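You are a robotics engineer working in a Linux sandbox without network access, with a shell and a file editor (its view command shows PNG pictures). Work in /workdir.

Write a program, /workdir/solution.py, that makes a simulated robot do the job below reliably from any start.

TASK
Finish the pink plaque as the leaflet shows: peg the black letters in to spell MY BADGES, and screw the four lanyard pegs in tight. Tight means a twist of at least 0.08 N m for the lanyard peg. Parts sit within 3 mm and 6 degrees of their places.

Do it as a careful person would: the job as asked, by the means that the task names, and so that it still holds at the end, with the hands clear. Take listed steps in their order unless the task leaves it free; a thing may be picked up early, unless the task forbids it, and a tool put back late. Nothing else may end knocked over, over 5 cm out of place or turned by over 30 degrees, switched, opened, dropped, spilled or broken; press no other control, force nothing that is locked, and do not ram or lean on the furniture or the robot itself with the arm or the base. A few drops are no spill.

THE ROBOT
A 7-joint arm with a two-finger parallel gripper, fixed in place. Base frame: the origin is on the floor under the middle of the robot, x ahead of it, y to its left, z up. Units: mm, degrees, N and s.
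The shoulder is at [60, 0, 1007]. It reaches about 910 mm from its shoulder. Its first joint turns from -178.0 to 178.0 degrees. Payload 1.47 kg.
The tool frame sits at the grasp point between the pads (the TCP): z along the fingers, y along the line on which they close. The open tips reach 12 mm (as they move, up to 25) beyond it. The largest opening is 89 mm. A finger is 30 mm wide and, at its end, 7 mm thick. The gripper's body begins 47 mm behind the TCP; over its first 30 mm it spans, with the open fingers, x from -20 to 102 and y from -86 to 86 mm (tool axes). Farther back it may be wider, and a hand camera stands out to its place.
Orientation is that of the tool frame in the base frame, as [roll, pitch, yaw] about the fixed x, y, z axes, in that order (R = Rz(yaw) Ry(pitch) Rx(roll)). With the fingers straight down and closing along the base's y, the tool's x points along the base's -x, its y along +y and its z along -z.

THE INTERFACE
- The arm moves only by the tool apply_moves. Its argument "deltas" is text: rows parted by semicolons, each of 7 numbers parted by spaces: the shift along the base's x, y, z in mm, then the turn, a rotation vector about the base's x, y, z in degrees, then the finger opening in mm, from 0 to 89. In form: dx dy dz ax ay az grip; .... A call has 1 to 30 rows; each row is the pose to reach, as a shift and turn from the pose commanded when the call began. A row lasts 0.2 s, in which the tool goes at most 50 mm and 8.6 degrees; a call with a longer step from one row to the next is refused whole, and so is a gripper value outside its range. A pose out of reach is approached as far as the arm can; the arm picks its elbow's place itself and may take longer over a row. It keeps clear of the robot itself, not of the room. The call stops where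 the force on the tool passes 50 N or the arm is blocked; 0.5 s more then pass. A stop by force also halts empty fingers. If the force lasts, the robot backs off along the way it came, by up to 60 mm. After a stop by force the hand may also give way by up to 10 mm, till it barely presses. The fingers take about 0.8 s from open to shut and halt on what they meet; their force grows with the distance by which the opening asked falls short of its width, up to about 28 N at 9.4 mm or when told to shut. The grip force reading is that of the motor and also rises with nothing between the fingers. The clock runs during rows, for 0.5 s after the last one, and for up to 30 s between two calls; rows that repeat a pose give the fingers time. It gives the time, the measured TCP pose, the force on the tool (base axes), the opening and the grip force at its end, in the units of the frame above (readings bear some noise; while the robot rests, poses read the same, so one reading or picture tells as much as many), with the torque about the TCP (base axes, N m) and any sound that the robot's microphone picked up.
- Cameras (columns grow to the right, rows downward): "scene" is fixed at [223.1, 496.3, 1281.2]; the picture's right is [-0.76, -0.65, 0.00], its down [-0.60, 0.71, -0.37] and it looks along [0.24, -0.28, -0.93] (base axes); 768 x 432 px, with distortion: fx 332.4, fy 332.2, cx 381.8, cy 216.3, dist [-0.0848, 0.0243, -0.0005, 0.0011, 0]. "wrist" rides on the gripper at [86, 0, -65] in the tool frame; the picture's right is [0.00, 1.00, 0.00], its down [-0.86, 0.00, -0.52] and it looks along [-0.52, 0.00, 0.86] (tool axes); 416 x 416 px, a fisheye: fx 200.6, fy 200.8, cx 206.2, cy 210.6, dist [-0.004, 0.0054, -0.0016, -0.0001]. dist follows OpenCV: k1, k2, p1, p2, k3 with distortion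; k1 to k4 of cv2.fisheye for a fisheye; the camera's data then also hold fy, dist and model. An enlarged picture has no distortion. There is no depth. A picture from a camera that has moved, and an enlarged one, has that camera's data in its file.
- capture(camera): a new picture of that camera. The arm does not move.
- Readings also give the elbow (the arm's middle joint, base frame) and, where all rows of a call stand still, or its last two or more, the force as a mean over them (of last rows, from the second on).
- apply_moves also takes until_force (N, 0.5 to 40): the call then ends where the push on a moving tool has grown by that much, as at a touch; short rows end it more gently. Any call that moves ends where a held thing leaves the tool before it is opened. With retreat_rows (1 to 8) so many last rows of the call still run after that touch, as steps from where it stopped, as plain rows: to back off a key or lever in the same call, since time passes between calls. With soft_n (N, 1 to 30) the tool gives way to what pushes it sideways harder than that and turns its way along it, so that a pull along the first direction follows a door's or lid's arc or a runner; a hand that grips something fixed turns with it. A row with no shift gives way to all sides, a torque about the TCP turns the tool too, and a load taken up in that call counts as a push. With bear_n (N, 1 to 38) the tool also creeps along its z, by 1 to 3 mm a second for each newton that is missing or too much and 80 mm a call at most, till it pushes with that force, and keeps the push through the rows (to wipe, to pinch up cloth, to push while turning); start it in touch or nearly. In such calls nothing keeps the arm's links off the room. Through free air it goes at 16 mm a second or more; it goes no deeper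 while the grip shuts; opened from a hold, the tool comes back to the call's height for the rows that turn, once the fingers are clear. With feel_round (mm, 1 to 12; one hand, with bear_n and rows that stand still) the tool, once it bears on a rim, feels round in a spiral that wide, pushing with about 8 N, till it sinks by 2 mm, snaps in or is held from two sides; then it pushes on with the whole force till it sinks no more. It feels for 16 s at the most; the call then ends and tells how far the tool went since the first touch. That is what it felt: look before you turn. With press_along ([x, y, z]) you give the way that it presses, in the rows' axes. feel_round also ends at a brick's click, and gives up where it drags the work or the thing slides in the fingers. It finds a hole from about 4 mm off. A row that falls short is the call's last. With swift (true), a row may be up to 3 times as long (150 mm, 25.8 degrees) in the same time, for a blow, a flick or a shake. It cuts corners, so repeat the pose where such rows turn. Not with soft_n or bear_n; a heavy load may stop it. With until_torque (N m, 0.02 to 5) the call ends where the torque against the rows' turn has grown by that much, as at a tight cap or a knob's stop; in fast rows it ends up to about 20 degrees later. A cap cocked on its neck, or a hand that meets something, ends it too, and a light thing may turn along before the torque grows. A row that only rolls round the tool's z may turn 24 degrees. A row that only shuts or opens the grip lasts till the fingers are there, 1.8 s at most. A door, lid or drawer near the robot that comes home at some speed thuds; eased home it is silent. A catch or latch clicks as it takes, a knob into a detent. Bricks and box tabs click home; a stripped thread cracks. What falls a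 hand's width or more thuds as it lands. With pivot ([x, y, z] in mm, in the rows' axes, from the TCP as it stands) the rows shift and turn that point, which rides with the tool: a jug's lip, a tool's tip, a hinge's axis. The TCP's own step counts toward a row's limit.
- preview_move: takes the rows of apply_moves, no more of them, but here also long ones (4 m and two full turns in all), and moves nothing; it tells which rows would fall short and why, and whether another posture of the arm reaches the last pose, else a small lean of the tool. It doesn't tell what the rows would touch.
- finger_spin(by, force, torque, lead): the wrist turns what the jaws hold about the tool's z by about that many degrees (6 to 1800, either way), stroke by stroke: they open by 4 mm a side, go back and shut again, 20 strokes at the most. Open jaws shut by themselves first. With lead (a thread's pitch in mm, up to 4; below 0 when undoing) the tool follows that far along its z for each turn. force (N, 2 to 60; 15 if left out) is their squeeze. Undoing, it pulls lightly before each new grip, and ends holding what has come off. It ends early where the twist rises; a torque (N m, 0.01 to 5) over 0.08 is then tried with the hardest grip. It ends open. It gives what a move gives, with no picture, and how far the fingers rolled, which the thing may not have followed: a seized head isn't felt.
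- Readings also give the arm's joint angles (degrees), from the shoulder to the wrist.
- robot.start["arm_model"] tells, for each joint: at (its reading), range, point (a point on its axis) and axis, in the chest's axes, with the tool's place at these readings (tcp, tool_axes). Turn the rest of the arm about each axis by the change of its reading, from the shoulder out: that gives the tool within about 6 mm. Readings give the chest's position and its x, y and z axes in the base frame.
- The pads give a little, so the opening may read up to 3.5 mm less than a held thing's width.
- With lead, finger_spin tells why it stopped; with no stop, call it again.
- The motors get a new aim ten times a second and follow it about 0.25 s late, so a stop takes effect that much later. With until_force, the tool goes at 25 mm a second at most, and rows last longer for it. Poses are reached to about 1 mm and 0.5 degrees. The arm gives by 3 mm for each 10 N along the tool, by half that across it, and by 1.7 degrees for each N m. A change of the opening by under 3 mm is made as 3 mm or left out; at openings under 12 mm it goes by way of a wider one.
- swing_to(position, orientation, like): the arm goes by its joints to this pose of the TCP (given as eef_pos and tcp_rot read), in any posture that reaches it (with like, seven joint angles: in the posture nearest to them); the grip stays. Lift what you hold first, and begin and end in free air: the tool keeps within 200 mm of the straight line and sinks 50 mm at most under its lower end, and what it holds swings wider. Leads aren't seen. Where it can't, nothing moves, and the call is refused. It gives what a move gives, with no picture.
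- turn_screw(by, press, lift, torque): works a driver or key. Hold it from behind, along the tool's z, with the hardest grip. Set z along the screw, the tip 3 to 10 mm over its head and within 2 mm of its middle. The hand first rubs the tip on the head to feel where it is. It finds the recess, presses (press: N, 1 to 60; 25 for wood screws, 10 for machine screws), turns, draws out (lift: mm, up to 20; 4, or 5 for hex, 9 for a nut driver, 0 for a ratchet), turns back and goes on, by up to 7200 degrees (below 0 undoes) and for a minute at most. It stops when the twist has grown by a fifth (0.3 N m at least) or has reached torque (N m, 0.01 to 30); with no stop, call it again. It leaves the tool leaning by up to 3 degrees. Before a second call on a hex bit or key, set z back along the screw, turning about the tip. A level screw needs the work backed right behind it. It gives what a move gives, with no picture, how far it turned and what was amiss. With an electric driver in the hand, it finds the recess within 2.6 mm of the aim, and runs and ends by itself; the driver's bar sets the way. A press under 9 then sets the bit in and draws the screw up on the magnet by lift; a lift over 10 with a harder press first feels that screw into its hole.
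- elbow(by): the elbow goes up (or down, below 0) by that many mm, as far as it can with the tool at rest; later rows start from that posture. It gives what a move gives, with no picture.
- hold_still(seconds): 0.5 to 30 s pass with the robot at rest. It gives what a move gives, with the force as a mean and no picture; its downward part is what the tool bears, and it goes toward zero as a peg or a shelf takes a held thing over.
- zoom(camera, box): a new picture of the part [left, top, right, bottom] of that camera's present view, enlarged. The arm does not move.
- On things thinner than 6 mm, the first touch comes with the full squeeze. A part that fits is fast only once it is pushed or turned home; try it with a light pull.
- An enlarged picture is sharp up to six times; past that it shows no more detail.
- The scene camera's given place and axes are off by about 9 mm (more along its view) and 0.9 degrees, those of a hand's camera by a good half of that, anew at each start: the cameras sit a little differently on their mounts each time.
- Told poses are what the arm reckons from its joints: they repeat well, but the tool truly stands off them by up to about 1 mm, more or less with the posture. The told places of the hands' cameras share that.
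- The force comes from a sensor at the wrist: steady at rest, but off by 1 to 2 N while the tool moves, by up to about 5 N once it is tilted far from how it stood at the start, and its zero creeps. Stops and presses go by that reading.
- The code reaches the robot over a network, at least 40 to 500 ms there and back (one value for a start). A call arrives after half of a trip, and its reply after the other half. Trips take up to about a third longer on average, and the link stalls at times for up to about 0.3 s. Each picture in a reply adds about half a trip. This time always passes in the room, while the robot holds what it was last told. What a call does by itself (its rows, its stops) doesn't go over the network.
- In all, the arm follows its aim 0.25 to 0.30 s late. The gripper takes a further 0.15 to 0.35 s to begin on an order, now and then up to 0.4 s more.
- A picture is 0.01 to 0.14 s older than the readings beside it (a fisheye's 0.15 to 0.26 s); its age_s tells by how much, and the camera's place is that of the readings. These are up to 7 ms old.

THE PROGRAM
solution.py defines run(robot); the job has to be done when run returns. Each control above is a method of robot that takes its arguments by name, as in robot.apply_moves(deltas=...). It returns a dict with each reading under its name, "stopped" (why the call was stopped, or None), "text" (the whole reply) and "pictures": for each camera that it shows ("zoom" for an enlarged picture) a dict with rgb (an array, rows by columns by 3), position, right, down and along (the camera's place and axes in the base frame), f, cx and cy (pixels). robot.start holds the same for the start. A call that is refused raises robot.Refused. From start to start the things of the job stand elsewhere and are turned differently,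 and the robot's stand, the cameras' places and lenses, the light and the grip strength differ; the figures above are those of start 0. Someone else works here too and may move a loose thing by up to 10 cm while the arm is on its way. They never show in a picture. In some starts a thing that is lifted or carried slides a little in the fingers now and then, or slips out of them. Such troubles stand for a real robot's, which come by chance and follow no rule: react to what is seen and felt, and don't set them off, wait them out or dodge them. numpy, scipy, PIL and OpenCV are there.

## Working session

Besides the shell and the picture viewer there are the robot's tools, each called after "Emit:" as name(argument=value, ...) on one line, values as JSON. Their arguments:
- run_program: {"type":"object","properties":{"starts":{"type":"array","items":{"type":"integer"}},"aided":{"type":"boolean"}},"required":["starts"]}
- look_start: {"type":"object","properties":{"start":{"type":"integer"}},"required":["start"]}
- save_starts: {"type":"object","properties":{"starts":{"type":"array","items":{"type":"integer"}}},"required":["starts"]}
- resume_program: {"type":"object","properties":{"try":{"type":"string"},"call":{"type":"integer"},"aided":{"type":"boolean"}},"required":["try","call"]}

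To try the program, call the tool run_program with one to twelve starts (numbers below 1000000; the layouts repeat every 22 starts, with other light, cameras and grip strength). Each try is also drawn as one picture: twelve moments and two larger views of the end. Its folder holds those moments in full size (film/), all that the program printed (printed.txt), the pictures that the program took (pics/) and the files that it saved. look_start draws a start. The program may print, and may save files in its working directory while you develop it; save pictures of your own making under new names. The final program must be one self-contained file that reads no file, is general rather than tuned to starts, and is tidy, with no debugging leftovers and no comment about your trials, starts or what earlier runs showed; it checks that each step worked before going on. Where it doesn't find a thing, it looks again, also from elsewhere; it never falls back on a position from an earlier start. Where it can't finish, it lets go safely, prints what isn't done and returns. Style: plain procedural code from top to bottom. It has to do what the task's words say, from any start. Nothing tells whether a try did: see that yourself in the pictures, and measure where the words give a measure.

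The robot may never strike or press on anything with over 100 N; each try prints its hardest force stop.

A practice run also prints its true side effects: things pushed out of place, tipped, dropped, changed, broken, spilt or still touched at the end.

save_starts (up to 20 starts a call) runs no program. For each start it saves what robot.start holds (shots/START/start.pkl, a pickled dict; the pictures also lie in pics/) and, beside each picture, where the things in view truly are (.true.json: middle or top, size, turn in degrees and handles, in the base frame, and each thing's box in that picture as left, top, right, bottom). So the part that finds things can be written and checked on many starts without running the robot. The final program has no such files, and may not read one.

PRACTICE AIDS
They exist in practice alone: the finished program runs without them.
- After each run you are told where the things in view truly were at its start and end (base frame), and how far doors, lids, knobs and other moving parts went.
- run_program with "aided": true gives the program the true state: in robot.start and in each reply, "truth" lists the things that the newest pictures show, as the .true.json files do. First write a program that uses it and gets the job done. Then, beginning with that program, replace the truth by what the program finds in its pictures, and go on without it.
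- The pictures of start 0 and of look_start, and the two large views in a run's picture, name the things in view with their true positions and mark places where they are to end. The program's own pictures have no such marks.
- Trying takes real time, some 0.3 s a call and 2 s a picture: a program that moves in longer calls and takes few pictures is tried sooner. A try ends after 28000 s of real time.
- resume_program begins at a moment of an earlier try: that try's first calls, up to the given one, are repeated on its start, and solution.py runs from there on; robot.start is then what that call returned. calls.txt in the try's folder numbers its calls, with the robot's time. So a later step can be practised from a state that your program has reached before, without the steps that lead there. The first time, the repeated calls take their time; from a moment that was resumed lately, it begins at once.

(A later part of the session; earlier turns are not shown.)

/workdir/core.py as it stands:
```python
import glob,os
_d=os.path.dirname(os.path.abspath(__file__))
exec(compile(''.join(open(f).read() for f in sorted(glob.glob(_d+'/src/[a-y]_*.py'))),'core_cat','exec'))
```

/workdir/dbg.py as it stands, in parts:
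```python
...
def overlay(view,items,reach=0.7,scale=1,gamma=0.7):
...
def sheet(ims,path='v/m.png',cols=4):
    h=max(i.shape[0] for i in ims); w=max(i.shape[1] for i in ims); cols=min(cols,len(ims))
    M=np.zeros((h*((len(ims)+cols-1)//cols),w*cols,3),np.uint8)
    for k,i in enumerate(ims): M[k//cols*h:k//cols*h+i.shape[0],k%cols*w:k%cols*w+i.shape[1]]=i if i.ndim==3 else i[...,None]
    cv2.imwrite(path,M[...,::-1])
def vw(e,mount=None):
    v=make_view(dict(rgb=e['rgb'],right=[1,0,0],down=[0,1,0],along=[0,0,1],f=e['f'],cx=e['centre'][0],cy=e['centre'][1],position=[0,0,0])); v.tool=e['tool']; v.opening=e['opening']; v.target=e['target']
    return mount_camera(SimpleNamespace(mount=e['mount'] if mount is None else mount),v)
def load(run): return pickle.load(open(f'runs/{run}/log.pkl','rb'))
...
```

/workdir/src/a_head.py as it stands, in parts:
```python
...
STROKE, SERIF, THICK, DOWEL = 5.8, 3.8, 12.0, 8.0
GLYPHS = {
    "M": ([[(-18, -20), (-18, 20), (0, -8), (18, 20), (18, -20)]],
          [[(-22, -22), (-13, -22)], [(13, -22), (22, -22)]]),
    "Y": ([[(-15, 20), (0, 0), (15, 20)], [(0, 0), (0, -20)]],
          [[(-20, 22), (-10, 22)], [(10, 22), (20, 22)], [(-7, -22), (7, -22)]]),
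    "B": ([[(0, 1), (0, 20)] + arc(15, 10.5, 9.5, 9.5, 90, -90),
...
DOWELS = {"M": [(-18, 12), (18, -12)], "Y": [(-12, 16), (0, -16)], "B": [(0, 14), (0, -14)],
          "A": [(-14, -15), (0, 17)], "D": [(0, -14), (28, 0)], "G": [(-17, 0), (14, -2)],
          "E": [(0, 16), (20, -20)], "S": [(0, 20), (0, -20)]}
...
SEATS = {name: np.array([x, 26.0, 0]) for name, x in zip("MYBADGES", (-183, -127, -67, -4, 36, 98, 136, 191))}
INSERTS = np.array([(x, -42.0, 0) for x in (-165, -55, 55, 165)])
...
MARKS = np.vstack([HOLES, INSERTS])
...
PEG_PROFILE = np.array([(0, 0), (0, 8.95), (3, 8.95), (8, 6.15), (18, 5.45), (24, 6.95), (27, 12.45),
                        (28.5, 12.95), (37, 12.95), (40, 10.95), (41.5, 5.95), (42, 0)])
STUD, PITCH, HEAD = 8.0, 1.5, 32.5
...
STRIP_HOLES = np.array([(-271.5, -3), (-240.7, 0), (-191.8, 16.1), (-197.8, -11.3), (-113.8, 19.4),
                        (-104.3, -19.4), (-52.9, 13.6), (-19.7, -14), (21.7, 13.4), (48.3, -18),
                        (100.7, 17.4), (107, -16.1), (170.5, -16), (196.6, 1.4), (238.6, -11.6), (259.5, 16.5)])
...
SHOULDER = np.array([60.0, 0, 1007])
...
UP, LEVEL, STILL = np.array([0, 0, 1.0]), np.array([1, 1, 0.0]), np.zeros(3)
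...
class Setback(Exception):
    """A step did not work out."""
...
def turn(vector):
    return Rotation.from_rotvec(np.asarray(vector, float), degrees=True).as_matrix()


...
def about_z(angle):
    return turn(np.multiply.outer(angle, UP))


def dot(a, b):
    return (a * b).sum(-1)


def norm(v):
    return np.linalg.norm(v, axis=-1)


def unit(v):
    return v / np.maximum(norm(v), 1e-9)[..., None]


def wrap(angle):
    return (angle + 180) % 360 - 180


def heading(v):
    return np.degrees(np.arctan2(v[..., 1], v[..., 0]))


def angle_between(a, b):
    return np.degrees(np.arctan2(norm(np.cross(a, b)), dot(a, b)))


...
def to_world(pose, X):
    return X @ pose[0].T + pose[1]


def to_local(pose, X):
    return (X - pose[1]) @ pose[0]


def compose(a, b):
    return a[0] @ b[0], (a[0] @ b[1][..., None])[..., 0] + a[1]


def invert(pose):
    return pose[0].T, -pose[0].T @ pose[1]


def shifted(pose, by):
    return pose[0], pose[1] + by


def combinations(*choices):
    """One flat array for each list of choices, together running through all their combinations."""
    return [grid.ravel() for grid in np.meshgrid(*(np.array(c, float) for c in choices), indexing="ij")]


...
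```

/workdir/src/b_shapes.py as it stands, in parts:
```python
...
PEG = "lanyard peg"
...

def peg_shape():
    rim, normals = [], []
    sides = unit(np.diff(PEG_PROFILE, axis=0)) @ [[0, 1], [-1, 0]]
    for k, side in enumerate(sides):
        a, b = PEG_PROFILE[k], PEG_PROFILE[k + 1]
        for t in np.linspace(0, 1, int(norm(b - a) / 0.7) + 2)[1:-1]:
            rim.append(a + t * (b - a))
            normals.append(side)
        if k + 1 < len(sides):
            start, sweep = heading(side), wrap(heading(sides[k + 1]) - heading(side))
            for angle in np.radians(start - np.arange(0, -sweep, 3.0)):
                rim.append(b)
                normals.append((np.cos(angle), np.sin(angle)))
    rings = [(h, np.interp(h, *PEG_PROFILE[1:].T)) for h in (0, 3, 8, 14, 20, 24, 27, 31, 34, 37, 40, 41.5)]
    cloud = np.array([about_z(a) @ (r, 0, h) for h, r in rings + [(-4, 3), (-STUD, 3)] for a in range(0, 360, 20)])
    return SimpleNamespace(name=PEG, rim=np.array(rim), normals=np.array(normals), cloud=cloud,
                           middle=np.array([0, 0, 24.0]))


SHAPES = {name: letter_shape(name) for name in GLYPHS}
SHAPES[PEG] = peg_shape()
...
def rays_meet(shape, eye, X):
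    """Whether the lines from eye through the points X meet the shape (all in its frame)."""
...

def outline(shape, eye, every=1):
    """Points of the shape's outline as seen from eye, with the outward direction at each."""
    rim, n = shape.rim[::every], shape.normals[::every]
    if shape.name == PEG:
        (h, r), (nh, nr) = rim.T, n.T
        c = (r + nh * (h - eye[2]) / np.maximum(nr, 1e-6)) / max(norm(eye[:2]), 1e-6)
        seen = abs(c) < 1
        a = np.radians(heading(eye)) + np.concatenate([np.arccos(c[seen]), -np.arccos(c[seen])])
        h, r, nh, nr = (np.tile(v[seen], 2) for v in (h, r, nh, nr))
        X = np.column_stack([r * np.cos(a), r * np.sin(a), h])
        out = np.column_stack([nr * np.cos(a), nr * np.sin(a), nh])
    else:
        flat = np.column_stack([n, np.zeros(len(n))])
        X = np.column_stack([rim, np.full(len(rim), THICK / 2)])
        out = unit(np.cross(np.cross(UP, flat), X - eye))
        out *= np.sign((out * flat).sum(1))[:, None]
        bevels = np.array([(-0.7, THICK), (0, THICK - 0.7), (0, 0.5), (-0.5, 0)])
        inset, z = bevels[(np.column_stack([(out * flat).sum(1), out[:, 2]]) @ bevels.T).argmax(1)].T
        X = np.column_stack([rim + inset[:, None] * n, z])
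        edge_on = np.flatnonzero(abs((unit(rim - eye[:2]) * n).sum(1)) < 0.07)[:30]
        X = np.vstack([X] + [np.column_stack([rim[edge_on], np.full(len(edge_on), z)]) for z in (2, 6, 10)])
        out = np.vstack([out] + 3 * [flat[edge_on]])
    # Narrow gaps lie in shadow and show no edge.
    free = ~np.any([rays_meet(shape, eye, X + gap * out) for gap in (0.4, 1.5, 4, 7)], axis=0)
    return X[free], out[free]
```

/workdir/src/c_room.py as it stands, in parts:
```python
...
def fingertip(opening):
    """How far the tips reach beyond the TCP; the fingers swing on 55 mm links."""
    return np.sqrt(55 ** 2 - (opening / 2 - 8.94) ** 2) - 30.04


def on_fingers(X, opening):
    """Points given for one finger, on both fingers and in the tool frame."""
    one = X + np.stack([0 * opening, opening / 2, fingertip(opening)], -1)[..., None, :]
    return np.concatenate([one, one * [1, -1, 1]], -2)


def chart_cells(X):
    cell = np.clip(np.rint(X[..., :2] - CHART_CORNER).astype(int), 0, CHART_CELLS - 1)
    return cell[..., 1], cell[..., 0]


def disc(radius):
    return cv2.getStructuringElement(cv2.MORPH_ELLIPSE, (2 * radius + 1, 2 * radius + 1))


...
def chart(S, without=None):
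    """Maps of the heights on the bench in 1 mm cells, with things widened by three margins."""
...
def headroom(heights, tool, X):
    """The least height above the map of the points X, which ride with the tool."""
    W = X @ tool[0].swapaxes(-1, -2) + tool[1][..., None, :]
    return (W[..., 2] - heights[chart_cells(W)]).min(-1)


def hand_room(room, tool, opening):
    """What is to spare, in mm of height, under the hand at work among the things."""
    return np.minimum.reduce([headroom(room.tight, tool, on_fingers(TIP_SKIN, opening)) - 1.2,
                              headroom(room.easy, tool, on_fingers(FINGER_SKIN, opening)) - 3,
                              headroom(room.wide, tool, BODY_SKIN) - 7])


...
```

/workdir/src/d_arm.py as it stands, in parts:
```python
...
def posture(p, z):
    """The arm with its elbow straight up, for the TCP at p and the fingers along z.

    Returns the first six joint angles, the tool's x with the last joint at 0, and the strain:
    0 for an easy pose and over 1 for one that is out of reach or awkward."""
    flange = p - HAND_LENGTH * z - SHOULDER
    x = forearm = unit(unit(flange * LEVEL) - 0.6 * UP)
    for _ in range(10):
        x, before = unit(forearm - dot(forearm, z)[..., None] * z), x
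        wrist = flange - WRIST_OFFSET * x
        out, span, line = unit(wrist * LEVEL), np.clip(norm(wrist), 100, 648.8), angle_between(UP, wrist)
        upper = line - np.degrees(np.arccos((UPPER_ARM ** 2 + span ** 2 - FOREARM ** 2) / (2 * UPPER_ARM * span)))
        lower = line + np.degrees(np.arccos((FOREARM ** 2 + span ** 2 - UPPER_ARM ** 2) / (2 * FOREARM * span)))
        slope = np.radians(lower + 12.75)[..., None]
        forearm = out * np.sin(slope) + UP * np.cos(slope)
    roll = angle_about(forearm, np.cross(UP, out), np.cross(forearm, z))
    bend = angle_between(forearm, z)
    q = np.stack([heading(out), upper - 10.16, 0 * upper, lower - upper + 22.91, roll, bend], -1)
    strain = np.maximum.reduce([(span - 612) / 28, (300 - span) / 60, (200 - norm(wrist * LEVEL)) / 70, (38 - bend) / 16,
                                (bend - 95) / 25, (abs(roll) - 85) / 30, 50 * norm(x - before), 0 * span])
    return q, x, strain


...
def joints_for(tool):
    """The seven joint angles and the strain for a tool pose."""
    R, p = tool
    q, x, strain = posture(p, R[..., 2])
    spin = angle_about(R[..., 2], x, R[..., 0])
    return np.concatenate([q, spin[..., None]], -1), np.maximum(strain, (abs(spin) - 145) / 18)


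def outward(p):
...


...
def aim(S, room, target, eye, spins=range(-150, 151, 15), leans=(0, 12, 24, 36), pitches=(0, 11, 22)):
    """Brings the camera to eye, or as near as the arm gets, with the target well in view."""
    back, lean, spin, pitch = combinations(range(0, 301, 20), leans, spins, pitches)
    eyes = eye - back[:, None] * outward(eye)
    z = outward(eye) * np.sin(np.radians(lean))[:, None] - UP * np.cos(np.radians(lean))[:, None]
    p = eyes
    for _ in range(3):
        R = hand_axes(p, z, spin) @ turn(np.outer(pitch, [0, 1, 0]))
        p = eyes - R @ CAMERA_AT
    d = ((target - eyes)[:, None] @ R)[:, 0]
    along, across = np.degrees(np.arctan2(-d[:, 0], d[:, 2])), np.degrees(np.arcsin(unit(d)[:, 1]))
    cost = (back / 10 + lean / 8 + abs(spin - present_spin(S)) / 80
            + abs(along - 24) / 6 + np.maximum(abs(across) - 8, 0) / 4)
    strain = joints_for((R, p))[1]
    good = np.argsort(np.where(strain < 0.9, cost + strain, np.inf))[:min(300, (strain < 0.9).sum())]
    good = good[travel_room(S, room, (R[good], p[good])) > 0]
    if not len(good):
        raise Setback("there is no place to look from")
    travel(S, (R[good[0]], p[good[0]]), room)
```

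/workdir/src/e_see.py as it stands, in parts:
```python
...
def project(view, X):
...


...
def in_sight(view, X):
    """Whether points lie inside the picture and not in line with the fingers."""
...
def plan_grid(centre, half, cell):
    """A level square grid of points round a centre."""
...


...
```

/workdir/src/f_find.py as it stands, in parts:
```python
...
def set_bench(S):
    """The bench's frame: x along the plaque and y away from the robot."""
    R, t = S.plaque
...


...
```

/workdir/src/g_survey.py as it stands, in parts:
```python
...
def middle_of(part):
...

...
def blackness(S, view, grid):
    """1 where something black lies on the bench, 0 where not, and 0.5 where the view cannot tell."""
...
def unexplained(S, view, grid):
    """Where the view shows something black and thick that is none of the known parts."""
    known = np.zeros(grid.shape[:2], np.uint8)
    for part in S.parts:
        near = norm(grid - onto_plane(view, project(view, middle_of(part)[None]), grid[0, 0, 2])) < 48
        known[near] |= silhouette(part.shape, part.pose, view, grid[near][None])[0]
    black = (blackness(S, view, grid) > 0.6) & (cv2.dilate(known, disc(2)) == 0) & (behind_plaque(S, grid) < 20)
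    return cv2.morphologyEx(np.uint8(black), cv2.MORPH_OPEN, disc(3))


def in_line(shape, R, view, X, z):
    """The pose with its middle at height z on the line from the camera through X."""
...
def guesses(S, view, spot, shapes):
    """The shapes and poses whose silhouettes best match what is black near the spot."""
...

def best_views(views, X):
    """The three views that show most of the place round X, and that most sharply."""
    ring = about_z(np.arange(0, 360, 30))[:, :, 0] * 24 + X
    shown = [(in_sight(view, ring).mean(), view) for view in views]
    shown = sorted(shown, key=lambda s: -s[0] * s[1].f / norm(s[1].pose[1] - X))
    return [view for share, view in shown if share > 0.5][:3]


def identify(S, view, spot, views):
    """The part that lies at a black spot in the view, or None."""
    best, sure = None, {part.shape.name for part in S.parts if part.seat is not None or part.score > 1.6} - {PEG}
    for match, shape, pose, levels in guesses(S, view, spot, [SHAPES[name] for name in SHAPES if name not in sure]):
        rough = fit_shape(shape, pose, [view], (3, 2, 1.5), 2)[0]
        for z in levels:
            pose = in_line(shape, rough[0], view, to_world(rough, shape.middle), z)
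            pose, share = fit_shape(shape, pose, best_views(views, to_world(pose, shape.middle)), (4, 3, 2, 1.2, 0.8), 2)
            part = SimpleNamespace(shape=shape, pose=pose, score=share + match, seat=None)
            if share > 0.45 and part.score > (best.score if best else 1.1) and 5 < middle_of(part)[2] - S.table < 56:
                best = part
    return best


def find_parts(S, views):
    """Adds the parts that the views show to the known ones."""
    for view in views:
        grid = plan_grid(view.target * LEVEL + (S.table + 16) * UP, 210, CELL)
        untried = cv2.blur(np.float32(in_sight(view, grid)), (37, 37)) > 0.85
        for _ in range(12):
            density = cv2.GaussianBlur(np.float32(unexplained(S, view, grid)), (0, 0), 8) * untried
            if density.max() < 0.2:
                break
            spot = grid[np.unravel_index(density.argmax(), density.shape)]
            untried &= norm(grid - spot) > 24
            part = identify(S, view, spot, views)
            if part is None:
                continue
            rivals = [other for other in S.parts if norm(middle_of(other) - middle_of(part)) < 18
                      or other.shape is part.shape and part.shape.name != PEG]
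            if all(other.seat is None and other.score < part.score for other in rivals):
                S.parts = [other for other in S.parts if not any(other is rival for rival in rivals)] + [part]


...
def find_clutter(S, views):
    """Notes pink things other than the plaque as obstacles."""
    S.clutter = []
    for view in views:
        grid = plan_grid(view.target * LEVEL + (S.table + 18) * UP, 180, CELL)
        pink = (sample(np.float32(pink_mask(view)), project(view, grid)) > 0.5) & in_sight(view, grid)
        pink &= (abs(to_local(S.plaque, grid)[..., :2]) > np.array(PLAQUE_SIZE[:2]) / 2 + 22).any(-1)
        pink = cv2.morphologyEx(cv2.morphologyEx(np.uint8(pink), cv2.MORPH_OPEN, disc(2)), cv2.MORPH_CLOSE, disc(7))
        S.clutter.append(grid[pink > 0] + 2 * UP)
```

View /workdir/v/m.png

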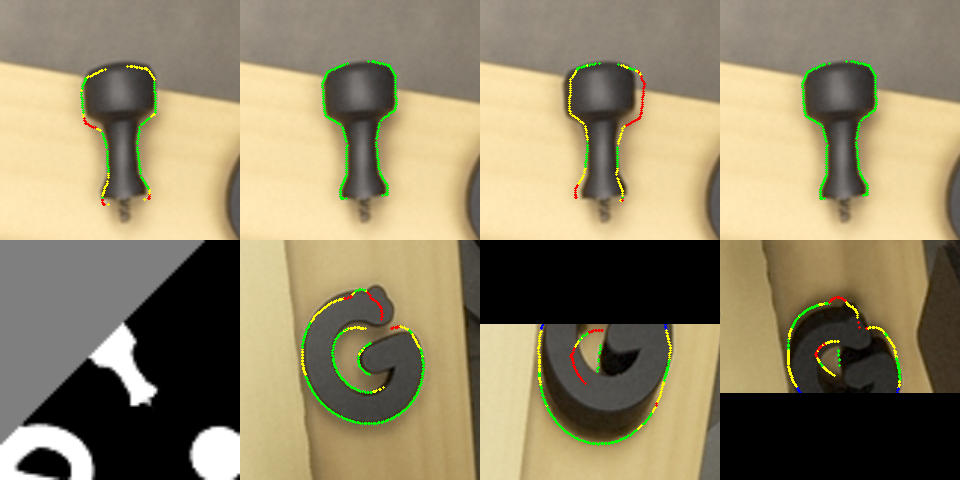

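```bash
cd /workdir && export OMP_NUM_THREADS=1 OPENBLAS_NUM_THREADS=1 && python3 - <<'E'
p='src/g_survey.py'; s=open(p).read()
a=s.index('def best_views'); b=s.index('def identify')
s=s[:a]+'''def best_views(views, X, least=0.5):
    """The three views that show the place round X most fully, sharply and from above."""
    ring, shown = about_z(np.arange(0, 360, 20))[:, :, 0] * 28 + X, []
    for view in views:
        share, line = in_sight(view, ring).mean(), view.pose[1] - X
        if share > least:
            shown.append((share ** 3 * view.f * line[2] ** 2 / norm(line) ** 3, view))
    return [view for _, view in sorted(shown, key=lambda s: -s[0])[:3]]


'''+s[b:]
s=s.replace("cv2.MORPH_OPEN, disc(3))\n\n\ndef in_line","cv2.MORPH_OPEN, disc(2))\n\n\ndef in_line")
s=s.replace("if density.max() < 0.2:","if density.max() < 0.15:")
s=s.replace("""        untried = cv2.blur(np.float32(in_sight(view, grid)), (37, 37)) > 0.85
""","""        untried = cv2.blur(np.float32(in_sight(view, grid)), (37, 37)) > 0.8
""")
s=s.replace("""            untried &= norm(grid - spot) > 24
            part = identify(S, view, spot, views)""","""            untried &= norm(grid - spot) > 24
            part = identify(S, (best_views(views, spot) + [view])[0], spot, views)""")
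open(p,'w').write(s)
E
(timeout 550 python3 t5.py 011_start{1,3,5,6,8} 010_start{0,2} > o1.txt 2>&1 &  timeout 550 python3 t5.py 011_start{9,12,16,21} 010_start{4,7,10} > o2.txt 2>&1; wait); cat o1.txt o2.txt
```

```text
>> 011_start1 12 19 [2.  1.  2.1 0.5] ['strip', 'block']
>> 011_start3 12 19 [1.2 2.1 2.5 0.4] ['strip', 'block']
B1.46/0.77 | E1.49/0.99 l0.86/0.31 | l0.85/0.0 | l0.85/0.0 | >> 011_start5 11 35 [2.7 2.3 3.1 0.3] ['strip', 'block']
>> 011_start6 12 25 [2.  3.  2.6 0.9] ['strip', 'block']
A1.49/1.0 Y0.94/0.42 | >> 011_start8 12 18 [1.1 2.1 1.1 0.6] ['strip', 'block']
G1.45/0.71 | l1.26/0.81 | >> 010_start0 11 44 [1.  1.1 1.1 0.8] ['strip', 'block']
S1.49/0.7 | >> 010_start2 12 24 [1.5 0.9 0.8 0.6] ['strip', 'block']
B1.48/0.7 | G1.42/0.65 | >> 011_start9 12 31 [1.2 2.6 7.9 3.5] ['strip', 'block']
l1.46/0.72 | >> 011_start12 12 19 [1.2 1.5 1.7 0.4] ['strip', 'block']
>> 011_start16 12 18 [1.3 1.4 1.6 0.4] ['strip', 'block']
A1.07/0.52 l1.03/0.46 | >> 011_start21 12 34 [1.3 1.3 1.5 0.9] ['strip', 'block']
M1.85/1.0 A1.04/0.42 | l1.29/0.66 | >> 010_start4 12 38 [1.4 1.1 2.3 0.7] ['strip', 'block']
E1.55/0.82 B1.34/0.61 | Y1.45/0.77 | l1.47/0.73 | l1.46/0.84 | >> 010_start7 12 57 [ 2.1  3.3 17.3  1.1] ['strip', 'block']
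S1.49/0.78 | E1.29/0.59 | D1.45/0.71 | l1.25/0.61 | >> 010_start10 12 48 [1.8 2.4 2.1 0.8] ['strip', 'block']
```

```bash
cd /workdir && export OMP_NUM_THREADS=1 OPENBLAS_NUM_THREADS=1 && python3 - <<'E'
p='src/b_shapes.py'; s=open(p).read()
a=s.index('def peg_shape'); b=s.index('SHAPES = ')
s=s[:a]+'''def peg_shape():
    sides = unit(np.diff(PEG_PROFILE, axis=0)) @ [[0, 1], [-1, 0]]
    flanks = np.array([(*(a + t * (b - a)), *side) for a, b, side in zip(PEG_PROFILE, PEG_PROFILE[1:], sides)
                       for t in np.linspace(0, 1, int(norm(b - a) / 0.7) + 2)[1:-1]])
    ridges = np.array([(*corner, angle, heading(above), heading(below))
                       for corner, below, above in zip(PEG_PROFILE[1:], sides, sides[1:]) for angle in range(0, 360, 5)])
    rings = [(h, np.interp(h, *PEG_PROFILE[1:].T)) for h in (0, 3, 8, 14, 20, 24, 27, 31, 34, 37, 40, 41.5)]
    cloud = np.array([about_z(a) @ (r, 0, h) for h, r in rings + [(-4, 3), (-STUD, 3)] for a in range(0, 360, 20)])
    return SimpleNamespace(name=PEG, flanks=flanks, ridges=ridges, cloud=cloud, middle=np.array([0, 0, 24.0]))


'''+s[b:]
a=s.index('def outline')
s=s[:a]+'''def peg_outline(shape, eye):
    h, r, nh, nr = shape.flanks.T
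    c = (r + nh * (h - eye[2]) / np.maximum(nr, 1e-6)) / max(norm(eye[:2]), 1e-6)
    seen = abs(c) < 1
    a = np.radians(heading(eye)) + np.concatenate([np.arccos(c[seen]), -np.arccos(c[seen])])
    h, r, nh, nr = np.tile(shape.flanks[seen].T, 2)
    X, out = np.column_stack([r * np.cos(a), r * np.sin(a), h]), np.column_stack([nr * np.cos(a), nr * np.sin(a), nh])
    h, r, a, above, below = shape.ridges.T
    radial = np.column_stack([np.cos(np.radians(a)), np.sin(np.radians(a)), 0 * a])
    ridge = r[:, None] * radial + h[:, None] * UP
    across = unit(np.cross(np.cross(UP, radial), ridge - eye))
    across *= np.sign(dot(across, radial))[:, None]
    seen = (above < angle_between(UP, across)) & (angle_between(UP, across) < below)
    return np.vstack([X, ridge[seen]]), np.vstack([out, across[seen]])


def letter_outline(shape, eye):
    rim, n = shape.rim, shape.normals
    flat = np.column_stack([n, np.zeros(len(n))])
    out = unit(np.cross(np.cross(UP, flat), np.column_stack([rim, np.full(len(rim), THICK / 2)]) - eye))
    out *= np.sign(dot(out, flat))[:, None]
    bevels = np.array([(-0.7, THICK), (0, THICK - 0.7), (0, 0.5), (-0.5, 0)])
    inset, z = bevels[(np.column_stack([dot(out, flat), out[:, 2]]) @ bevels.T).argmax(1)].T
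    edge_on = np.flatnonzero(abs(dot(unit(rim - eye[:2]), n)) < 0.07)[:30]
    walls = [np.column_stack([rim[edge_on], np.full(len(edge_on), height)]) for height in (2, 6, 10)]
    return np.vstack([np.column_stack([rim + inset[:, None] * n, z])] + walls), np.vstack([out] + 3 * [flat[edge_on]])


def outline(shape, eye, every=1):
    """Points of the shape's outline as seen from eye, with the outward direction at each."""
    X, out = (v[::every] for v in (peg_outline if shape.name == PEG else letter_outline)(shape, eye))
    # Narrow gaps lie in shadow and show no edge.
    free = ~np.any([rays_meet(shape, eye, X + gap * out) for gap in (0.4, 1.5, 4, 7)], axis=0)
    return X[free], out[free]


'''
open(p,'w').write(s)
E
(timeout 550 python3 t5.py 011_start{3,5,8} 010_start{0,2} > o1.txt 2>&1 &  timeout 550 python3 t5.py 011_start{9,21} 010_start{7,10} > o2.txt 2>&1; wait); cat o1.txt o2.txt
```

```text
>> 011_start3 12 19 [1.1 0.8 2.2 0.4] ['strip', 'block']
B1.47/0.78 | E1.49/0.99 l0.88/0.27 | >> 011_start5 12 34 [2.2 1.1 1.4 0.3] ['strip', 'block']
A1.49/1.0 Y0.92/0.4 | >> 011_start8 12 20 [1.1 2.5 1.1 0.5] ['strip', 'block']
G1.44/0.71 | l1.26/0.81 | >> 010_start0 11 47 [1.  1.  1.  0.8] ['strip', 'block']
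S1.49/0.7 | >> 010_start2 12 28 [1.4 0.8 1.  0.6] ['strip', 'block']
B1.47/0.69 | G1.44/0.67 | >> 011_start9 12 30 [1.4 2.  6.2 2.6] ['strip', 'block']
l1.0/0.43 A0.98/0.43 | >> 011_start21 12 35 [1.3 2.1 3.3 0.9] ['strip', 'block']
E1.57/0.84 B1.37/0.63 | Y1.43/0.75 | l1.46/0.73 | l1.41/0.78 | >> 010_start7 12 61 [ 2.1  3.3 16.6  1. ] ['strip', 'block']
S1.49/0.79 | E1.3/0.6 | D1.44/0.7 | l1.26/0.62 | >> 010_start10 12 50 [1.8 2.4 2.9 0.7] ['strip', 'block']
```

```bash
cd /workdir && export OMP_NUM_THREADS=1 && cat > t4.py <<'E'
from dbg import *
ims=[]
def crop(v,items,X):
    im=overlay(v,items,scale=2); c=(project(v,X)*2).astype(int); im=np.pad(im,((400,400),(400,400),(0,0))); return im[c[1]+280:c[1]+520,c[0]+280:c[0]+520]
L,T=load('010_start0'); views=[vw(e) for e in L if e['tag']=='survey']
S=pickle.load(open('v/scene0.pkl','rb')); print([p.shape.name for p in S.parts]); spot=np.array([844,203,756.])
for v in best_views(views,spot):
    g=guesses(S,v,spot,[SHAPES['A']]); print(v.f,[round(x[0],2) for x in g])
    ims+=[crop(v,[g[0][1:3]] if g else [],spot),cv2.resize(np.uint8(255*blackness(S,v,plan_grid(spot,60,CELL))),(240,240))]
sheet(ims,cols=6)
E
python3 t4.py
```

```text
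['B', 'G', 'S', 'M', 'Y', 'E', 'lanyard peg', 'D', 'lanyard peg', 'lanyard peg', 'A']
149.7 [0.8, 0.79, 0.78, 0.77, 0.76, 0.76]
202.4 [0.74, 0.73, 0.72, 0.66, 0.66, 0.64]
97.0 [0.53, 0.52, 0.48, 0.47, 0.46, 0.46]
```

View /workdir/v/m.png

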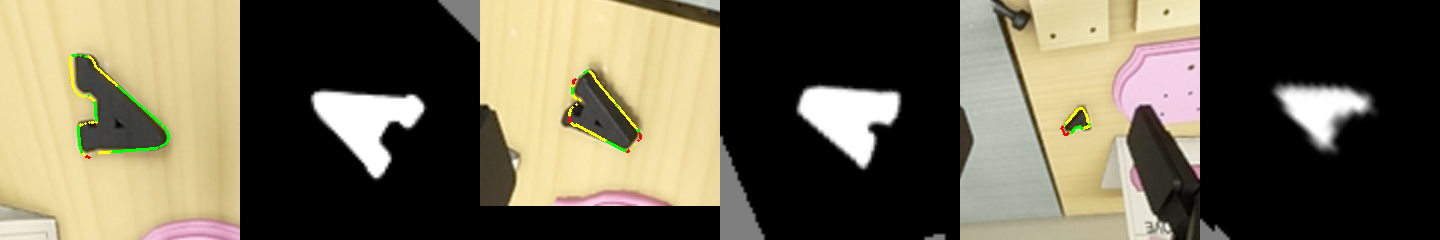

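```bash
cd /workdir && export OMP_NUM_THREADS=1 OPENBLAS_NUM_THREADS=1 && python3 - <<'E'
p='src/d_arm.py'; s=open(p).read()
s=s.replace("""(abs(roll) - 85) / 30, 50 * norm(x - before), 0 * span])""","""(abs(roll) - 85) / 30, (abs(heading(out)) - 92) / 14,
                                50 * norm(x - before), 0 * span])""")
s=s.replace('''    """Brings the camera to eye, or as near as the arm gets, with the target well in view."""
''','''    """Brings the camera to eye, or as near as the arm gets, with the target well in view."""
    bearing = heading(outward(eye))
    eye = SHOULDER + about_z(np.clip(bearing, -96, 96) - bearing) @ (eye - SHOULDER)
''')
open(p,'w').write(s)
p='src/a_head.py'; s=open(p).read()
s=s.replace('''def invert(pose):
    return pose[0].T, -pose[0].T @ pose[1]
''','''def invert(pose):
    return pose[0].T, -pose[0].T @ pose[1]


def some(poses, k):
    return poses[0][k], poses[1][k]
''')
open(p,'w').write(s)
E
cat > src/h_plan.py <<'E'
# ---------------------------------------------------------------- planning grasps

PICK_GAP, RELEASE_GAP, SPARE_GAP = 3.5, 2.5, 3.0  # between a pad and the part


def grasp_axes(closing, pitch):
    """The tool's orientation over a part, closing along a level direction and pitched about it."""
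    y = about_z(closing)[:, :, 0]
    z = turn(y * pitch[:, None]) @ -UP
    return np.stack([np.cross(y, z), y, z], -1)


def letter_grasps(shape):
    """Tool poses in the letter's frame at which the pads meet walls that face each other."""
    closing, side, pitch, depth = combinations(range(0, 360, 5), range(-18, 19, 3), range(-32, 33, 8), (2.5, 4.5, 6.5))
    R = grasp_axes(closing, pitch)
    across = np.cross(R[:, :, 1], -UP)
    tips = shape.middle * LEVEL + side[:, None] * across + (depth + 15 * abs(np.sin(np.radians(pitch))))[:, None] * UP
    hull = cv2.convexHull(np.float32(shape.rim))[:, 0]
    outer = np.flatnonzero([cv2.pointPolygonTest(hull, tuple(X), True) < 5 for X in shape.rim.tolist()])[::2]
    wall = np.column_stack([shape.rim[outer], np.full(len(outer), THICK - 0.7)])
    x, y, z = (R[:, :, k] @ wall.T - dot(R[:, :, k], tips)[:, None] for k in range(3))
    reached = (abs(x) < 17.5 + 9 * abs(np.sin(np.radians(pitch)))[:, None]) & (z < 1)
    firm = (abs(x) < 12.5) & (z < -4) & (abs(R[:, :2, 1] @ shape.normals[outer].T) > 0.92)
    low, high = np.where(reached, y, 99).min(1), np.where(reached, y, -99).max(1)
    along = across @ (wall - shape.middle).T
    (a0, a1), (b0, b1) = ((np.where(touch, along, 99).min(1), np.where(touch, along, -99).max(1))
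                          for touch in (firm & (y < low[:, None] + 0.4), firm & (y > high[:, None] - 0.4)))
    width, skew = high - low, np.maximum(a0 - b1, b0 - a1)
    good = (skew < 0.15 * width) & (a0 <= a1) & (b0 <= b1) & (width > 20)
    off_middle = np.maximum.reduce([np.maximum(a0, b0), -np.minimum(a1, b1), 0 * a0])
    cost = np.maximum(skew, -6) / 4 + off_middle / 12 + abs(pitch) / 25 + depth / 4 + abs(side) / 40
    t = tips + R[:, :, 1] * ((low + high) / 2)[:, None] - R[:, :, 2] * fingertip(np.clip(width, 0, 89))[:, None]
    return SimpleNamespace(tool=(R[good], t[good]), width=width[good], cost=cost[good])


def peg_grasps():
    """Tool poses in the peg's frame with the pads on the rim of its head."""
    closing, pitch, side, depth = combinations(range(0, 360, 10), range(-75, 76, 5), (-7, 0, 7), (4.5, 7.5))
    R, width = grasp_axes(closing, pitch), np.full(len(side), 2 * PEG_PROFILE[:, 1].max())
    t = HEAD * UP + R[:, :, 0] * side[:, None] + R[:, :, 2] * (depth - fingertip(width))[:, None]
    return SimpleNamespace(tool=(R, t), width=width, cost=abs(side) / 14 + (7.5 - depth) / 4 + abs(pitch) / 90)


GRASPS = {name: letter_grasps(SHAPES[name]) for name in GLYPHS}
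GRASPS[PEG] = peg_grasps()


def way_in(R):
    """The direction from which the hand comes: the steepest one along the pads."""
    y = R[..., 1]
    return unit(UP - y * y[..., 2:])


def fits(room, tool, width, gap):
    """Whether the hand has room to come in with this gap and to shut."""
    before = shifted(tool, 10 * way_in(tool[0]))
    return np.minimum.reduce([hand_room(room, tool, width), hand_room(room, tool, width + 2 * gap),
                              hand_room(room, before, width + 2 * gap)]) > 0


def effort(room, tool, width, gap, cost, enough=150):
    """Adds to the cost how awkward each tool pose is, and makes it infinite where the pose will not do.

    The poses are tried from the cheapest on, till there are enough good ones."""
    strain = np.maximum(joints_for(tool)[1], joints_for(shifted(tool, 40 * way_in(tool[0])))[1])
    tips = headroom(room.tight, tool, on_fingers(np.array([(-15, 7, 0), (15, 7, 0.0)]), width + 2 * gap))
    cost = np.where((strain < 1) & (tips > 0), cost + 2 * strain ** 2 + angle_between(tool[0][..., 2], -UP) / 45, np.inf)
    order, total = np.argsort(cost)[:np.isfinite(cost).sum()], np.full(len(cost), np.inf)
    for k in np.array_split(order, len(order) // 200 + 1):
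        k = k[fits(room, some(tool, k), width[k], gap)]
        total[k] = cost[k] + 1.5 * ~fits(room, some(tool, k), width[k], gap + SPARE_GAP)
        if np.isfinite(total).sum() >= enough:
            break
    return total


def cheapest(cost, most):
    return np.argsort(cost)[:min(most, np.isfinite(cost).sum())]


def pairs(first, second):
    return (grid.ravel() for grid in np.meshgrid(first, second, indexing="ij"))


def goals(S, part, seat):
    """The poses in which the part is let go at its seat; a peg may be turned any way."""
    if part.shape.name == PEG:
        R = about_z(np.arange(0, 360, 10))
        return compose(S.plaque, (R, np.tile(seat + (STUD - 2) * UP, (len(R), 1))))
    return compose(S.plaque, (np.eye(3)[None], seat[None]))


def plan_move(room, grasps, pose, targets, cost):
    """The best grasp of a part at pose with which it can be let go at one of the targets, or None."""
    cost = effort(room, compose(pose, grasps.tool), grasps.width, PICK_GAP, cost, 4000 // len(targets[0]))
    g, t = pairs(cheapest(cost, 20000 // len(targets[0])), np.arange(len(targets[0])))
    cost = effort(room, compose(some(targets, t), some(grasps.tool, g)), grasps.width[g], RELEASE_GAP, cost[g])
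    for k in cheapest(cost, 1):
        return SimpleNamespace(index=g[k], grasp=some(grasps.tool, g[k]), width=grasps.width[g[k]],
                               target=some(targets, t[k]), cost=cost[k])
    return None


def laid_poses(S, room, shape):
    """Poses in which the part could be laid down for a while on a free place of the plaque or the strip."""
    spots = [to_world(S.plaque, np.array([x, y, 0.0])) for y in (-30, 0, 20) for x in range(-190, 191, 20)]
    holes = [to_world(S.plaque, MARKS)]
    if "strip" in S.racks:
        spots += [to_world(S.racks["strip"][0], np.array([x, 0, 0.0])) for x in range(-240, 241, 20)]
        holes.append(S.racks["strip"][0][1] + STRIP_HOLES @ S.racks["strip"][0][0][:, :2].T)
    free = []
    for spot in sorted(spots, key=lambda X: abs(norm((X - SHOULDER) * LEVEL) - 520)):
        if room.wide[chart_cells(plan_grid(spot, 30, 6))].max() < spot[2] + 4 and all(norm(spot - X) > 45 for X in free):
            free.append(spot)
    spot, yaw = pairs(np.arange(len(free[:6])), np.arange(0, 360, 15))
    R = about_z(yaw) @ turn([0, 82 * (shape.name == PEG), 0])
    t = np.reshape(free, (-1, 3))[spot] - R @ shape.middle + (11.6 if shape.name == PEG else DOWEL + THICK / 2) * UP
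    clear = np.ones(len(t), bool)
    for x, y in DOWELS.get(shape.name, []):
        clear &= cKDTree(np.vstack(holes)[:, :2]).query((R @ (x, y, 0) + t)[:, :2])[0] > 8
    return R[clear], t[clear]


def plan(S, room, part, seat, shunned):
    """How to take the part to its seat, or else to a place from which it can be taken there."""
    grasps, targets = GRASPS[part.shape.name], goals(S, part, seat)
    cost = grasps.cost + shunned
    move = plan_move(room, grasps, part.pose, targets, cost)
    if move is not None:
        move.final = True
        return move
    laid = laid_poses(S, room, part.shape)
    g, t = pairs(np.arange(len(cost)), np.arange(0, len(targets[0]), 3))
    at_seat = effort(room, compose(some(targets, t), some(grasps.tool, g)), grasps.width[g], RELEASE_GAP, grasps.cost[g], 3000)
    at_seat = at_seat.reshape(len(cost), -1).min(1)
    g, t = pairs(cheapest(at_seat, 600)[::4], np.arange(len(laid[0])))
    onward = effort(room, compose(some(laid, t), some(grasps.tool, g)), grasps.width[g], PICK_GAP, at_seat[g], 3000)
    onward = onward.reshape(-1, len(laid[0])).min(0, initial=np.inf) if len(g) else np.zeros(0)
    for most in (12, 60):
        move = plan_move(room, grasps, part.pose, some(laid, cheapest(onward, most)), cost) if np.isfinite(onward).any() else None
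        if move is not None:
            move.final = False
            return move
    raise Setback("no grasp was found")
E
cat > t6.py <<'E'
from dbg import *
import sys
print({k:len(g.cost) for k,g in GRASPS.items()})
def level_peg(pose):
    z=pose[0][:,2]
    if z[2]>0.9: return pose
    y=unit(np.cross(UP,z)); return np.column_stack([np.cross(y,z),y,z]),pose[1]
for k in sys.argv[1:]:
    S=pickle.load(open(f'v/scene{k}.pkl','rb')); s=''; t0=time.time()
    jobs=[(p,SEATS[n]) for n in 'MYBADGES' for p in S.parts if p.shape.name==n]+list(zip([p for p in S.parts if p.shape.name==PEG],INSERTS))
    for p,seat in jobs:
        if p.shape.name==PEG: p.pose=level_peg(p.pose)
        room=chart(S,p)
        try:
            m=plan(S,room,p,seat,0); R=m.grasp[0]
            s+=f" {p.shape.name[0]}{'' if m.final else '**'}:{m.cost:.1f}/{heading(R[:,1])%180 if p.shape.name!=PEG else 0:.0f}/{np.degrees(np.arcsin(R[2,0])):.0f}"
        except Setback as e: s+=f" {p.shape.name[0]}:FAIL"
        p.pose=compose(S.plaque,(np.eye(3),seat)); p.seat=seat
    print(k,round(time.time()-t0),s,flush=True)
E
(timeout 550 python3 t6.py 0 1 2 3 4 5 6 > o1.txt 2>&1 &  timeout 550 python3 t6.py 7 8 9 10 12 16 21 > o2.txt 2>&1; wait); cat o1.txt o2.txt
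```

```text
{'M': 2930, 'Y': 2672, 'B': 3708, 'A': 1884, 'D': 4390, 'G': 7198, 'E': 2910, 'S': 4522, 'lanyard peg': 6696}
0 7  M:0.4/45/0 Y:3.1/120/-24 B:1.3/55/0 A:FAIL D:-0.1/90/0 G:0.3/95/-16 E:5.4/90/-8 S:1.3/100/-16 l:2.6/0/70 l:4.7/0/70 l:3.8/0/75
1 8  M:0.5/45/0 Y:0.2/90/0 B:1.7/55/8 A:2.7/115/-16 D:-0.2/90/0 G:0.6/90/0 E:0.8/90/-8 S:0.9/100/-16 l:FAIL l:3.2/0/75 l:5.7/0/60 l:FAIL
2 7  M:-0.2/0/-8 Y:-0.5/90/0 B:-0.5/90/0 A:-0.9/90/0 D:-0.7/90/0 G:-0.3/80/0 E:2.1/90/8 S:-0.0/95/8 l:4.7/0/75 l:2.9/0/50 l:4.9/0/70 l:3.0/0/70
3 8  M:1.2/45/0 Y:0.0/90/0 B:-0.3/125/-0 A:0.1/90/0 D:6.4/75/32 G:0.2/100/-8 E:3.9/125/-8 S**:-0.6/80/0 l:3.2/0/75 l:2.8/0/-35 l:0.3/0/-5 l:0.0/0/0
4 11  M:1.0/45/8 Y:0.3/90/0 B:0.4/90/0 A**:2.9/65/-24 D:0.1/90/0 G:-0.2/95/-8 E:1.4/90/0 S**:3.4/60/-32 l:2.8/0/70 l:2.7/0/70 l:4.9/0/75 l:FAIL
5 6  M:0.5/45/0 Y:-0.3/90/0 B:0.9/90/0 A:0.1/90/0 D:0.7/55/0 G:-0.3/90/0 E:0.1/90/0 S:0.1/95/-8 l:2.6/0/-25 l:0.0/0/0 l:3.5/0/75 l:4.6/0/75
6 7  M:0.9/45/0 Y:0.1/90/0 B:0.3/125/-8 A:-0.3/90/0 D:-0.1/90/0 G:-0.3/90/0 E:0.4/90/0 S:3.3/80/-32 l:2.6/0/70 l:4.6/0/70 l:4.4/0/75 l:FAIL
{'M': 2930, 'Y': 2672, 'B': 3708, 'A': 1884, 'D': 4390, 'G': 7198, 'E': 2910, 'S': 4522, 'lanyard peg': 6696}
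7 7  M:0.8/45/0 Y:2.7/0/0 B:2.3/60/-16 A:-0.4/90/0 D:-0.3/90/0 G:-0.3/90/0 E:2.2/90/8 S:2.0/100/16 l:2.8/0/75 l:3.7/0/50 l:2.6/0/65 l:FAIL
8 7  M:0.9/45/0 Y:-0.1/90/0 B:-0.0/90/0 A:4.3/115/-16 D:2.1/55/8 G:0.6/90/0 E:1.9/50/8 S:-0.1/95/-8 l:4.8/0/75 l:2.9/0/70 l:FAIL l:0.0/0/0
9 7  M:1.0/45/8 Y:0.2/90/0 B:2.7/125/-24 A:0.2/90/0 D:-0.0/90/0 G:0.1/110/-0 E:0.4/90/-8 S:0.6/80/-16 l:3.6/0/-45 l:2.7/0/-30 l:3.0/0/75 l:FAIL
10 6  M:0.9/45/0 Y:2.6/60/-24 B:1.0/125/-16 A:3.9/115/16 D:-0.1/90/0 G:-0.2/95/8 E:1.8/125/-8 S:-0.1/95/8 l:3.8/0/60 l:3.2/0/75 l:2.6/0/70 l:4.7/0/75
12 9  M:0.9/45/0 Y:-0.2/90/0 B:-0.0/90/0 A:3.7/115/-24 D:0.3/125/0 G:0.0/95/-8 E:3.5/50/16 S:1.4/80/-8 l:2.6/0/65 l:2.9/0/65 l:FAIL l:FAIL
16 9  M:0.5/45/0 Y:2.3/120/16 B:-0.0/90/0 A:-0.4/90/0 D:3.5/90/-8 G:-0.2/80/8 E:-0.2/90/0 S:-0.1/95/8 l:5.3/0/75 l:2.6/0/70 l:FAIL l:FAIL
21 9  M:1.5/45/0 Y:-0.3/90/0 B:0.8/125/-16 A:-0.1/90/0 D:-0.3/90/0 G:-0.2/80/-8 E:-0.1/90/0 S:-0.2/95/-8 l:FAIL l:2.5/0/65 l:FAIL l:2.2/0/50
```

```bash
cd /workdir && export OMP_NUM_THREADS=1 OPENBLAS_NUM_THREADS=1 && cat > t7.py <<'E'
from dbg import *
import sys
def level_peg(pose):
    z=pose[0][:,2]
    if z[2]>0.9: return pose
    y=unit(np.cross(UP,z)); return np.column_stack([np.cross(y,z),y,z]),pose[1]
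def draw(S,room,c,half=110):
    y,x=chart_cells(c); im=room.tight[y-half:y+half,x-half:x+half][::-1]; im=np.uint8(np.clip((im-S.table)*5+30,0,255)); im=cv2.cvtColor(im,cv2.COLOR_GRAY2RGB)
    o=outward(c); cv2.line(im,(half,half),(int(half+60*o[0]),int(half-60*o[1])),(255,0,0)); return im
ims=[]
if __name__=='__main__':
  for k in sys.argv[1:]:
    S=pickle.load(open(f'v/scene{k}.pkl','rb'))
    jobs=[(p,SEATS[n]) for n in 'MYBADGES' for p in S.parts if p.shape.name==n]+list(zip([p for p in S.parts if p.shape.name==PEG],INSERTS))
    for p,seat in jobs:
        if p.shape.name==PEG: p.pose=level_peg(p.pose)
        room=chart(S,p)
        if p.shape.name==PEG or (k,p.shape.name)==('0','A'):
          try: m=plan(S,room,p,seat,0)
          except Setback as e:
            g=GRASPS[p.shape.name]; T=compose(p.pose,g.tool); st=np.maximum(joints_for(T)[1],joints_for(shifted(T,40*way_in(T[0])))[1]); up=angle_between(T[0][:,:,2],-UP)<70
            f=np.zeros(len(st),bool); f[up]=fits(room,some(T,up),g.width[up],PICK_GAP); c=middle_of(p)
            print(k,p.shape.name[0],'r',round(norm((c-SHOULDER)*LEVEL)),'z',round(c[2]-S.table,1),'head dir',round(wrap(heading(p.pose[0][:,2])-heading(outward(c)))),'tilt',round(angle_between(p.pose[0][:,2],UP)),'strain ok',(st<1).sum(),'fits',f.sum(),'both',(f&(st<1)).sum(),'min strain',st[f].min(initial=9).round(2))
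            ims.append(draw(S,chart(S),c))
        p.pose=compose(S.plaque,(np.eye(3),seat)); p.seat=seat
  sheet(ims,cols=7)
E
timeout 550 python3 t7.py 0 1 4 6 7 8 9 12 16 21
```

```text
0 A r 810 z 12.0 head dir 70 tilt 12 strain ok 0 fits 352 both 0 min strain 1.31
1 l r 622 z 10.9 head dir -147 tilt 83 strain ok 1915 fits 0 both 0 min strain 9.0
1 l r 725 z 10.6 head dir 63 tilt 82 strain ok 466 fits 0 both 0 min strain 9.0
4 l r 644 z 12.0 head dir -128 tilt 82 strain ok 2586 fits 0 both 0 min strain 9.0
6 l r 757 z 8.6 head dir -161 tilt 83 strain ok 1170 fits 0 both 0 min strain 9.0
7 l r 715 z 11.3 head dir -22 tilt 82 strain ok 0 fits 93 both 0 min strain 1.31
8 l r 597 z 11.2 head dir -131 tilt 83 strain ok 2777 fits 0 both 0 min strain 9.0
9 l r 723 z 11.1 head dir 142 tilt 81 strain ok 1566 fits 0 both 0 min strain 9.0
12 l r 661 z 11.3 head dir -180 tilt 82 strain ok 1773 fits 85 both 26 min strain 0.0
12 l r 599 z 11.4 head dir 33 tilt 81 strain ok 626 fits 0 both 0 min strain 9.0
16 l r 572 z 12.1 head dir 154 tilt 82 strain ok 2092 fits 0 both 0 min strain 9.0
16 l r 661 z 11.8 head dir -147 tilt 82 strain ok 1762 fits 0 both 0 min strain 9.0
21 l r 595 z 11.1 head dir -14 tilt 82 strain ok 351 fits 0 both 0 min strain 9.0
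21 l r 642 z 11.5 head dir -162 tilt 83 strain ok 1732 fits 0 both 0 min strain 9.0
```

View /workdir/v/m.png

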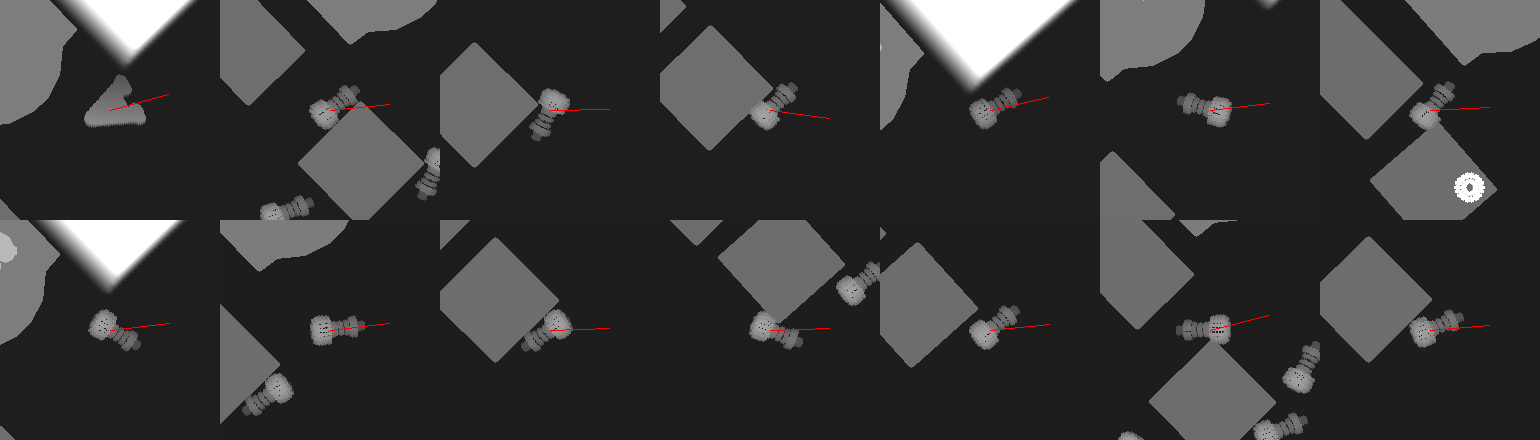

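```bash
cd /workdir && export OMP_NUM_THREADS=1 OPENBLAS_NUM_THREADS=1 && cat > t8.py <<'E'
from dbg import *
for k in range(22):
    TT=[t for c in ('scene','wrist') for t in json.load(open(f'shots/{k}/pics/000_{c}.true.json'))['things']]
    for r in glob.glob(f'runs/01[01]_start{k}'):
        try: TT+=[t for v in load(r[5:])[1].values() for t in v]
        except Exception as e: pass
    pl=[t for t in TT if t['name'].startswith('pink badge')][0]; S=SimpleNamespace(plaque=(about_z(pl['yaw']),np.array(pl['centre'],float))); set_bench(S)
    L={t['name']:t for t in TT if 'leafl' in t['name']}
    print(k,[(n,np.round(to_local(S.bench,np.array(t['centre']))[:2]).tolist(),round(wrap(t['yaw']-heading(S.bench[0][:,0]))),t['size']) for n,t in L.items()])
E
python3 t8.py
python3 - <<'E'
from dbg import *
ims=[]
for r in ('011_start6','011_start9','011_start3','011_start21'):
    L,T=load(r); ims+=[L[0]['rgb'],L[1]['rgb'],L[-3]['rgb'],L[-4]['rgb']]
sheet([cv2.resize(i,(330,330)) for i in ims],cols=4)
E
```

```text
0 [('plaque leaflet', [67.0, 241.0], -9, [420.0, 193.0, 265.0])]
1 [('plaque leaflet', [-110.0, 207.0], -1, [420.0, 193.0, 265.0])]
2 [('plaque leaflet', [-8.0, 243.0], -13, [420.0, 193.0, 265.0])]
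3 [('plaque leaflet', [-19.0, 207.0], -2, [420.0, 193.0, 265.0])]
4 [('plaque leaflet', [-13.0, 244.0], -11, [420.0, 193.0, 265.0])]
5 [('plaque leaflet', [-4.0, 245.0], -2, [420.0, 193.0, 265.0])]
6 [('plaque leaflet', [9.0, 266.0], 11, [420.0, 193.0, 265.0])]
7 [('plaque leaflet', [-29.0, 222.0], 6, [420.0, 193.0, 265.0])]
8 [('plaque leaflet', [-22.0, 226.0], -3, [420.0, 193.0, 265.0])]
9 [('plaque leaflet', [-61.0, 249.0], 17, [420.0, 193.0, 265.0])]
10 [('plaque leaflet', [39.0, 206.0], -5, [420.0, 193.0, 265.0])]
11 []
12 [('plaque leaflet', [-97.0, 212.0], -1, [420.0, 193.0, 265.0])]
13 [('plaque leaflet', [264.0, 220.0], 3, [420.0, 193.0, 265.0])]
14 []
15 []
16 [('plaque leaflet', [-105.0, 206.0], -3, [420.0, 193.0, 265.0])]
17 []
18 [('plaque leaflet', [13.0, 249.0], -2, [420.0, 193.0, 265.0])]
19 [('plaque leaflet', [-68.0, 244.0], 7, [420.0, 193.0, 265.0])]
20 [('plaque leaflet', [-35.0, 218.0], -5, [420.0, 193.0, 265.0])]
21 [('plaque leaflet', [23.0, 222.0], -6, [420.0, 193.0, 265.0])]
```

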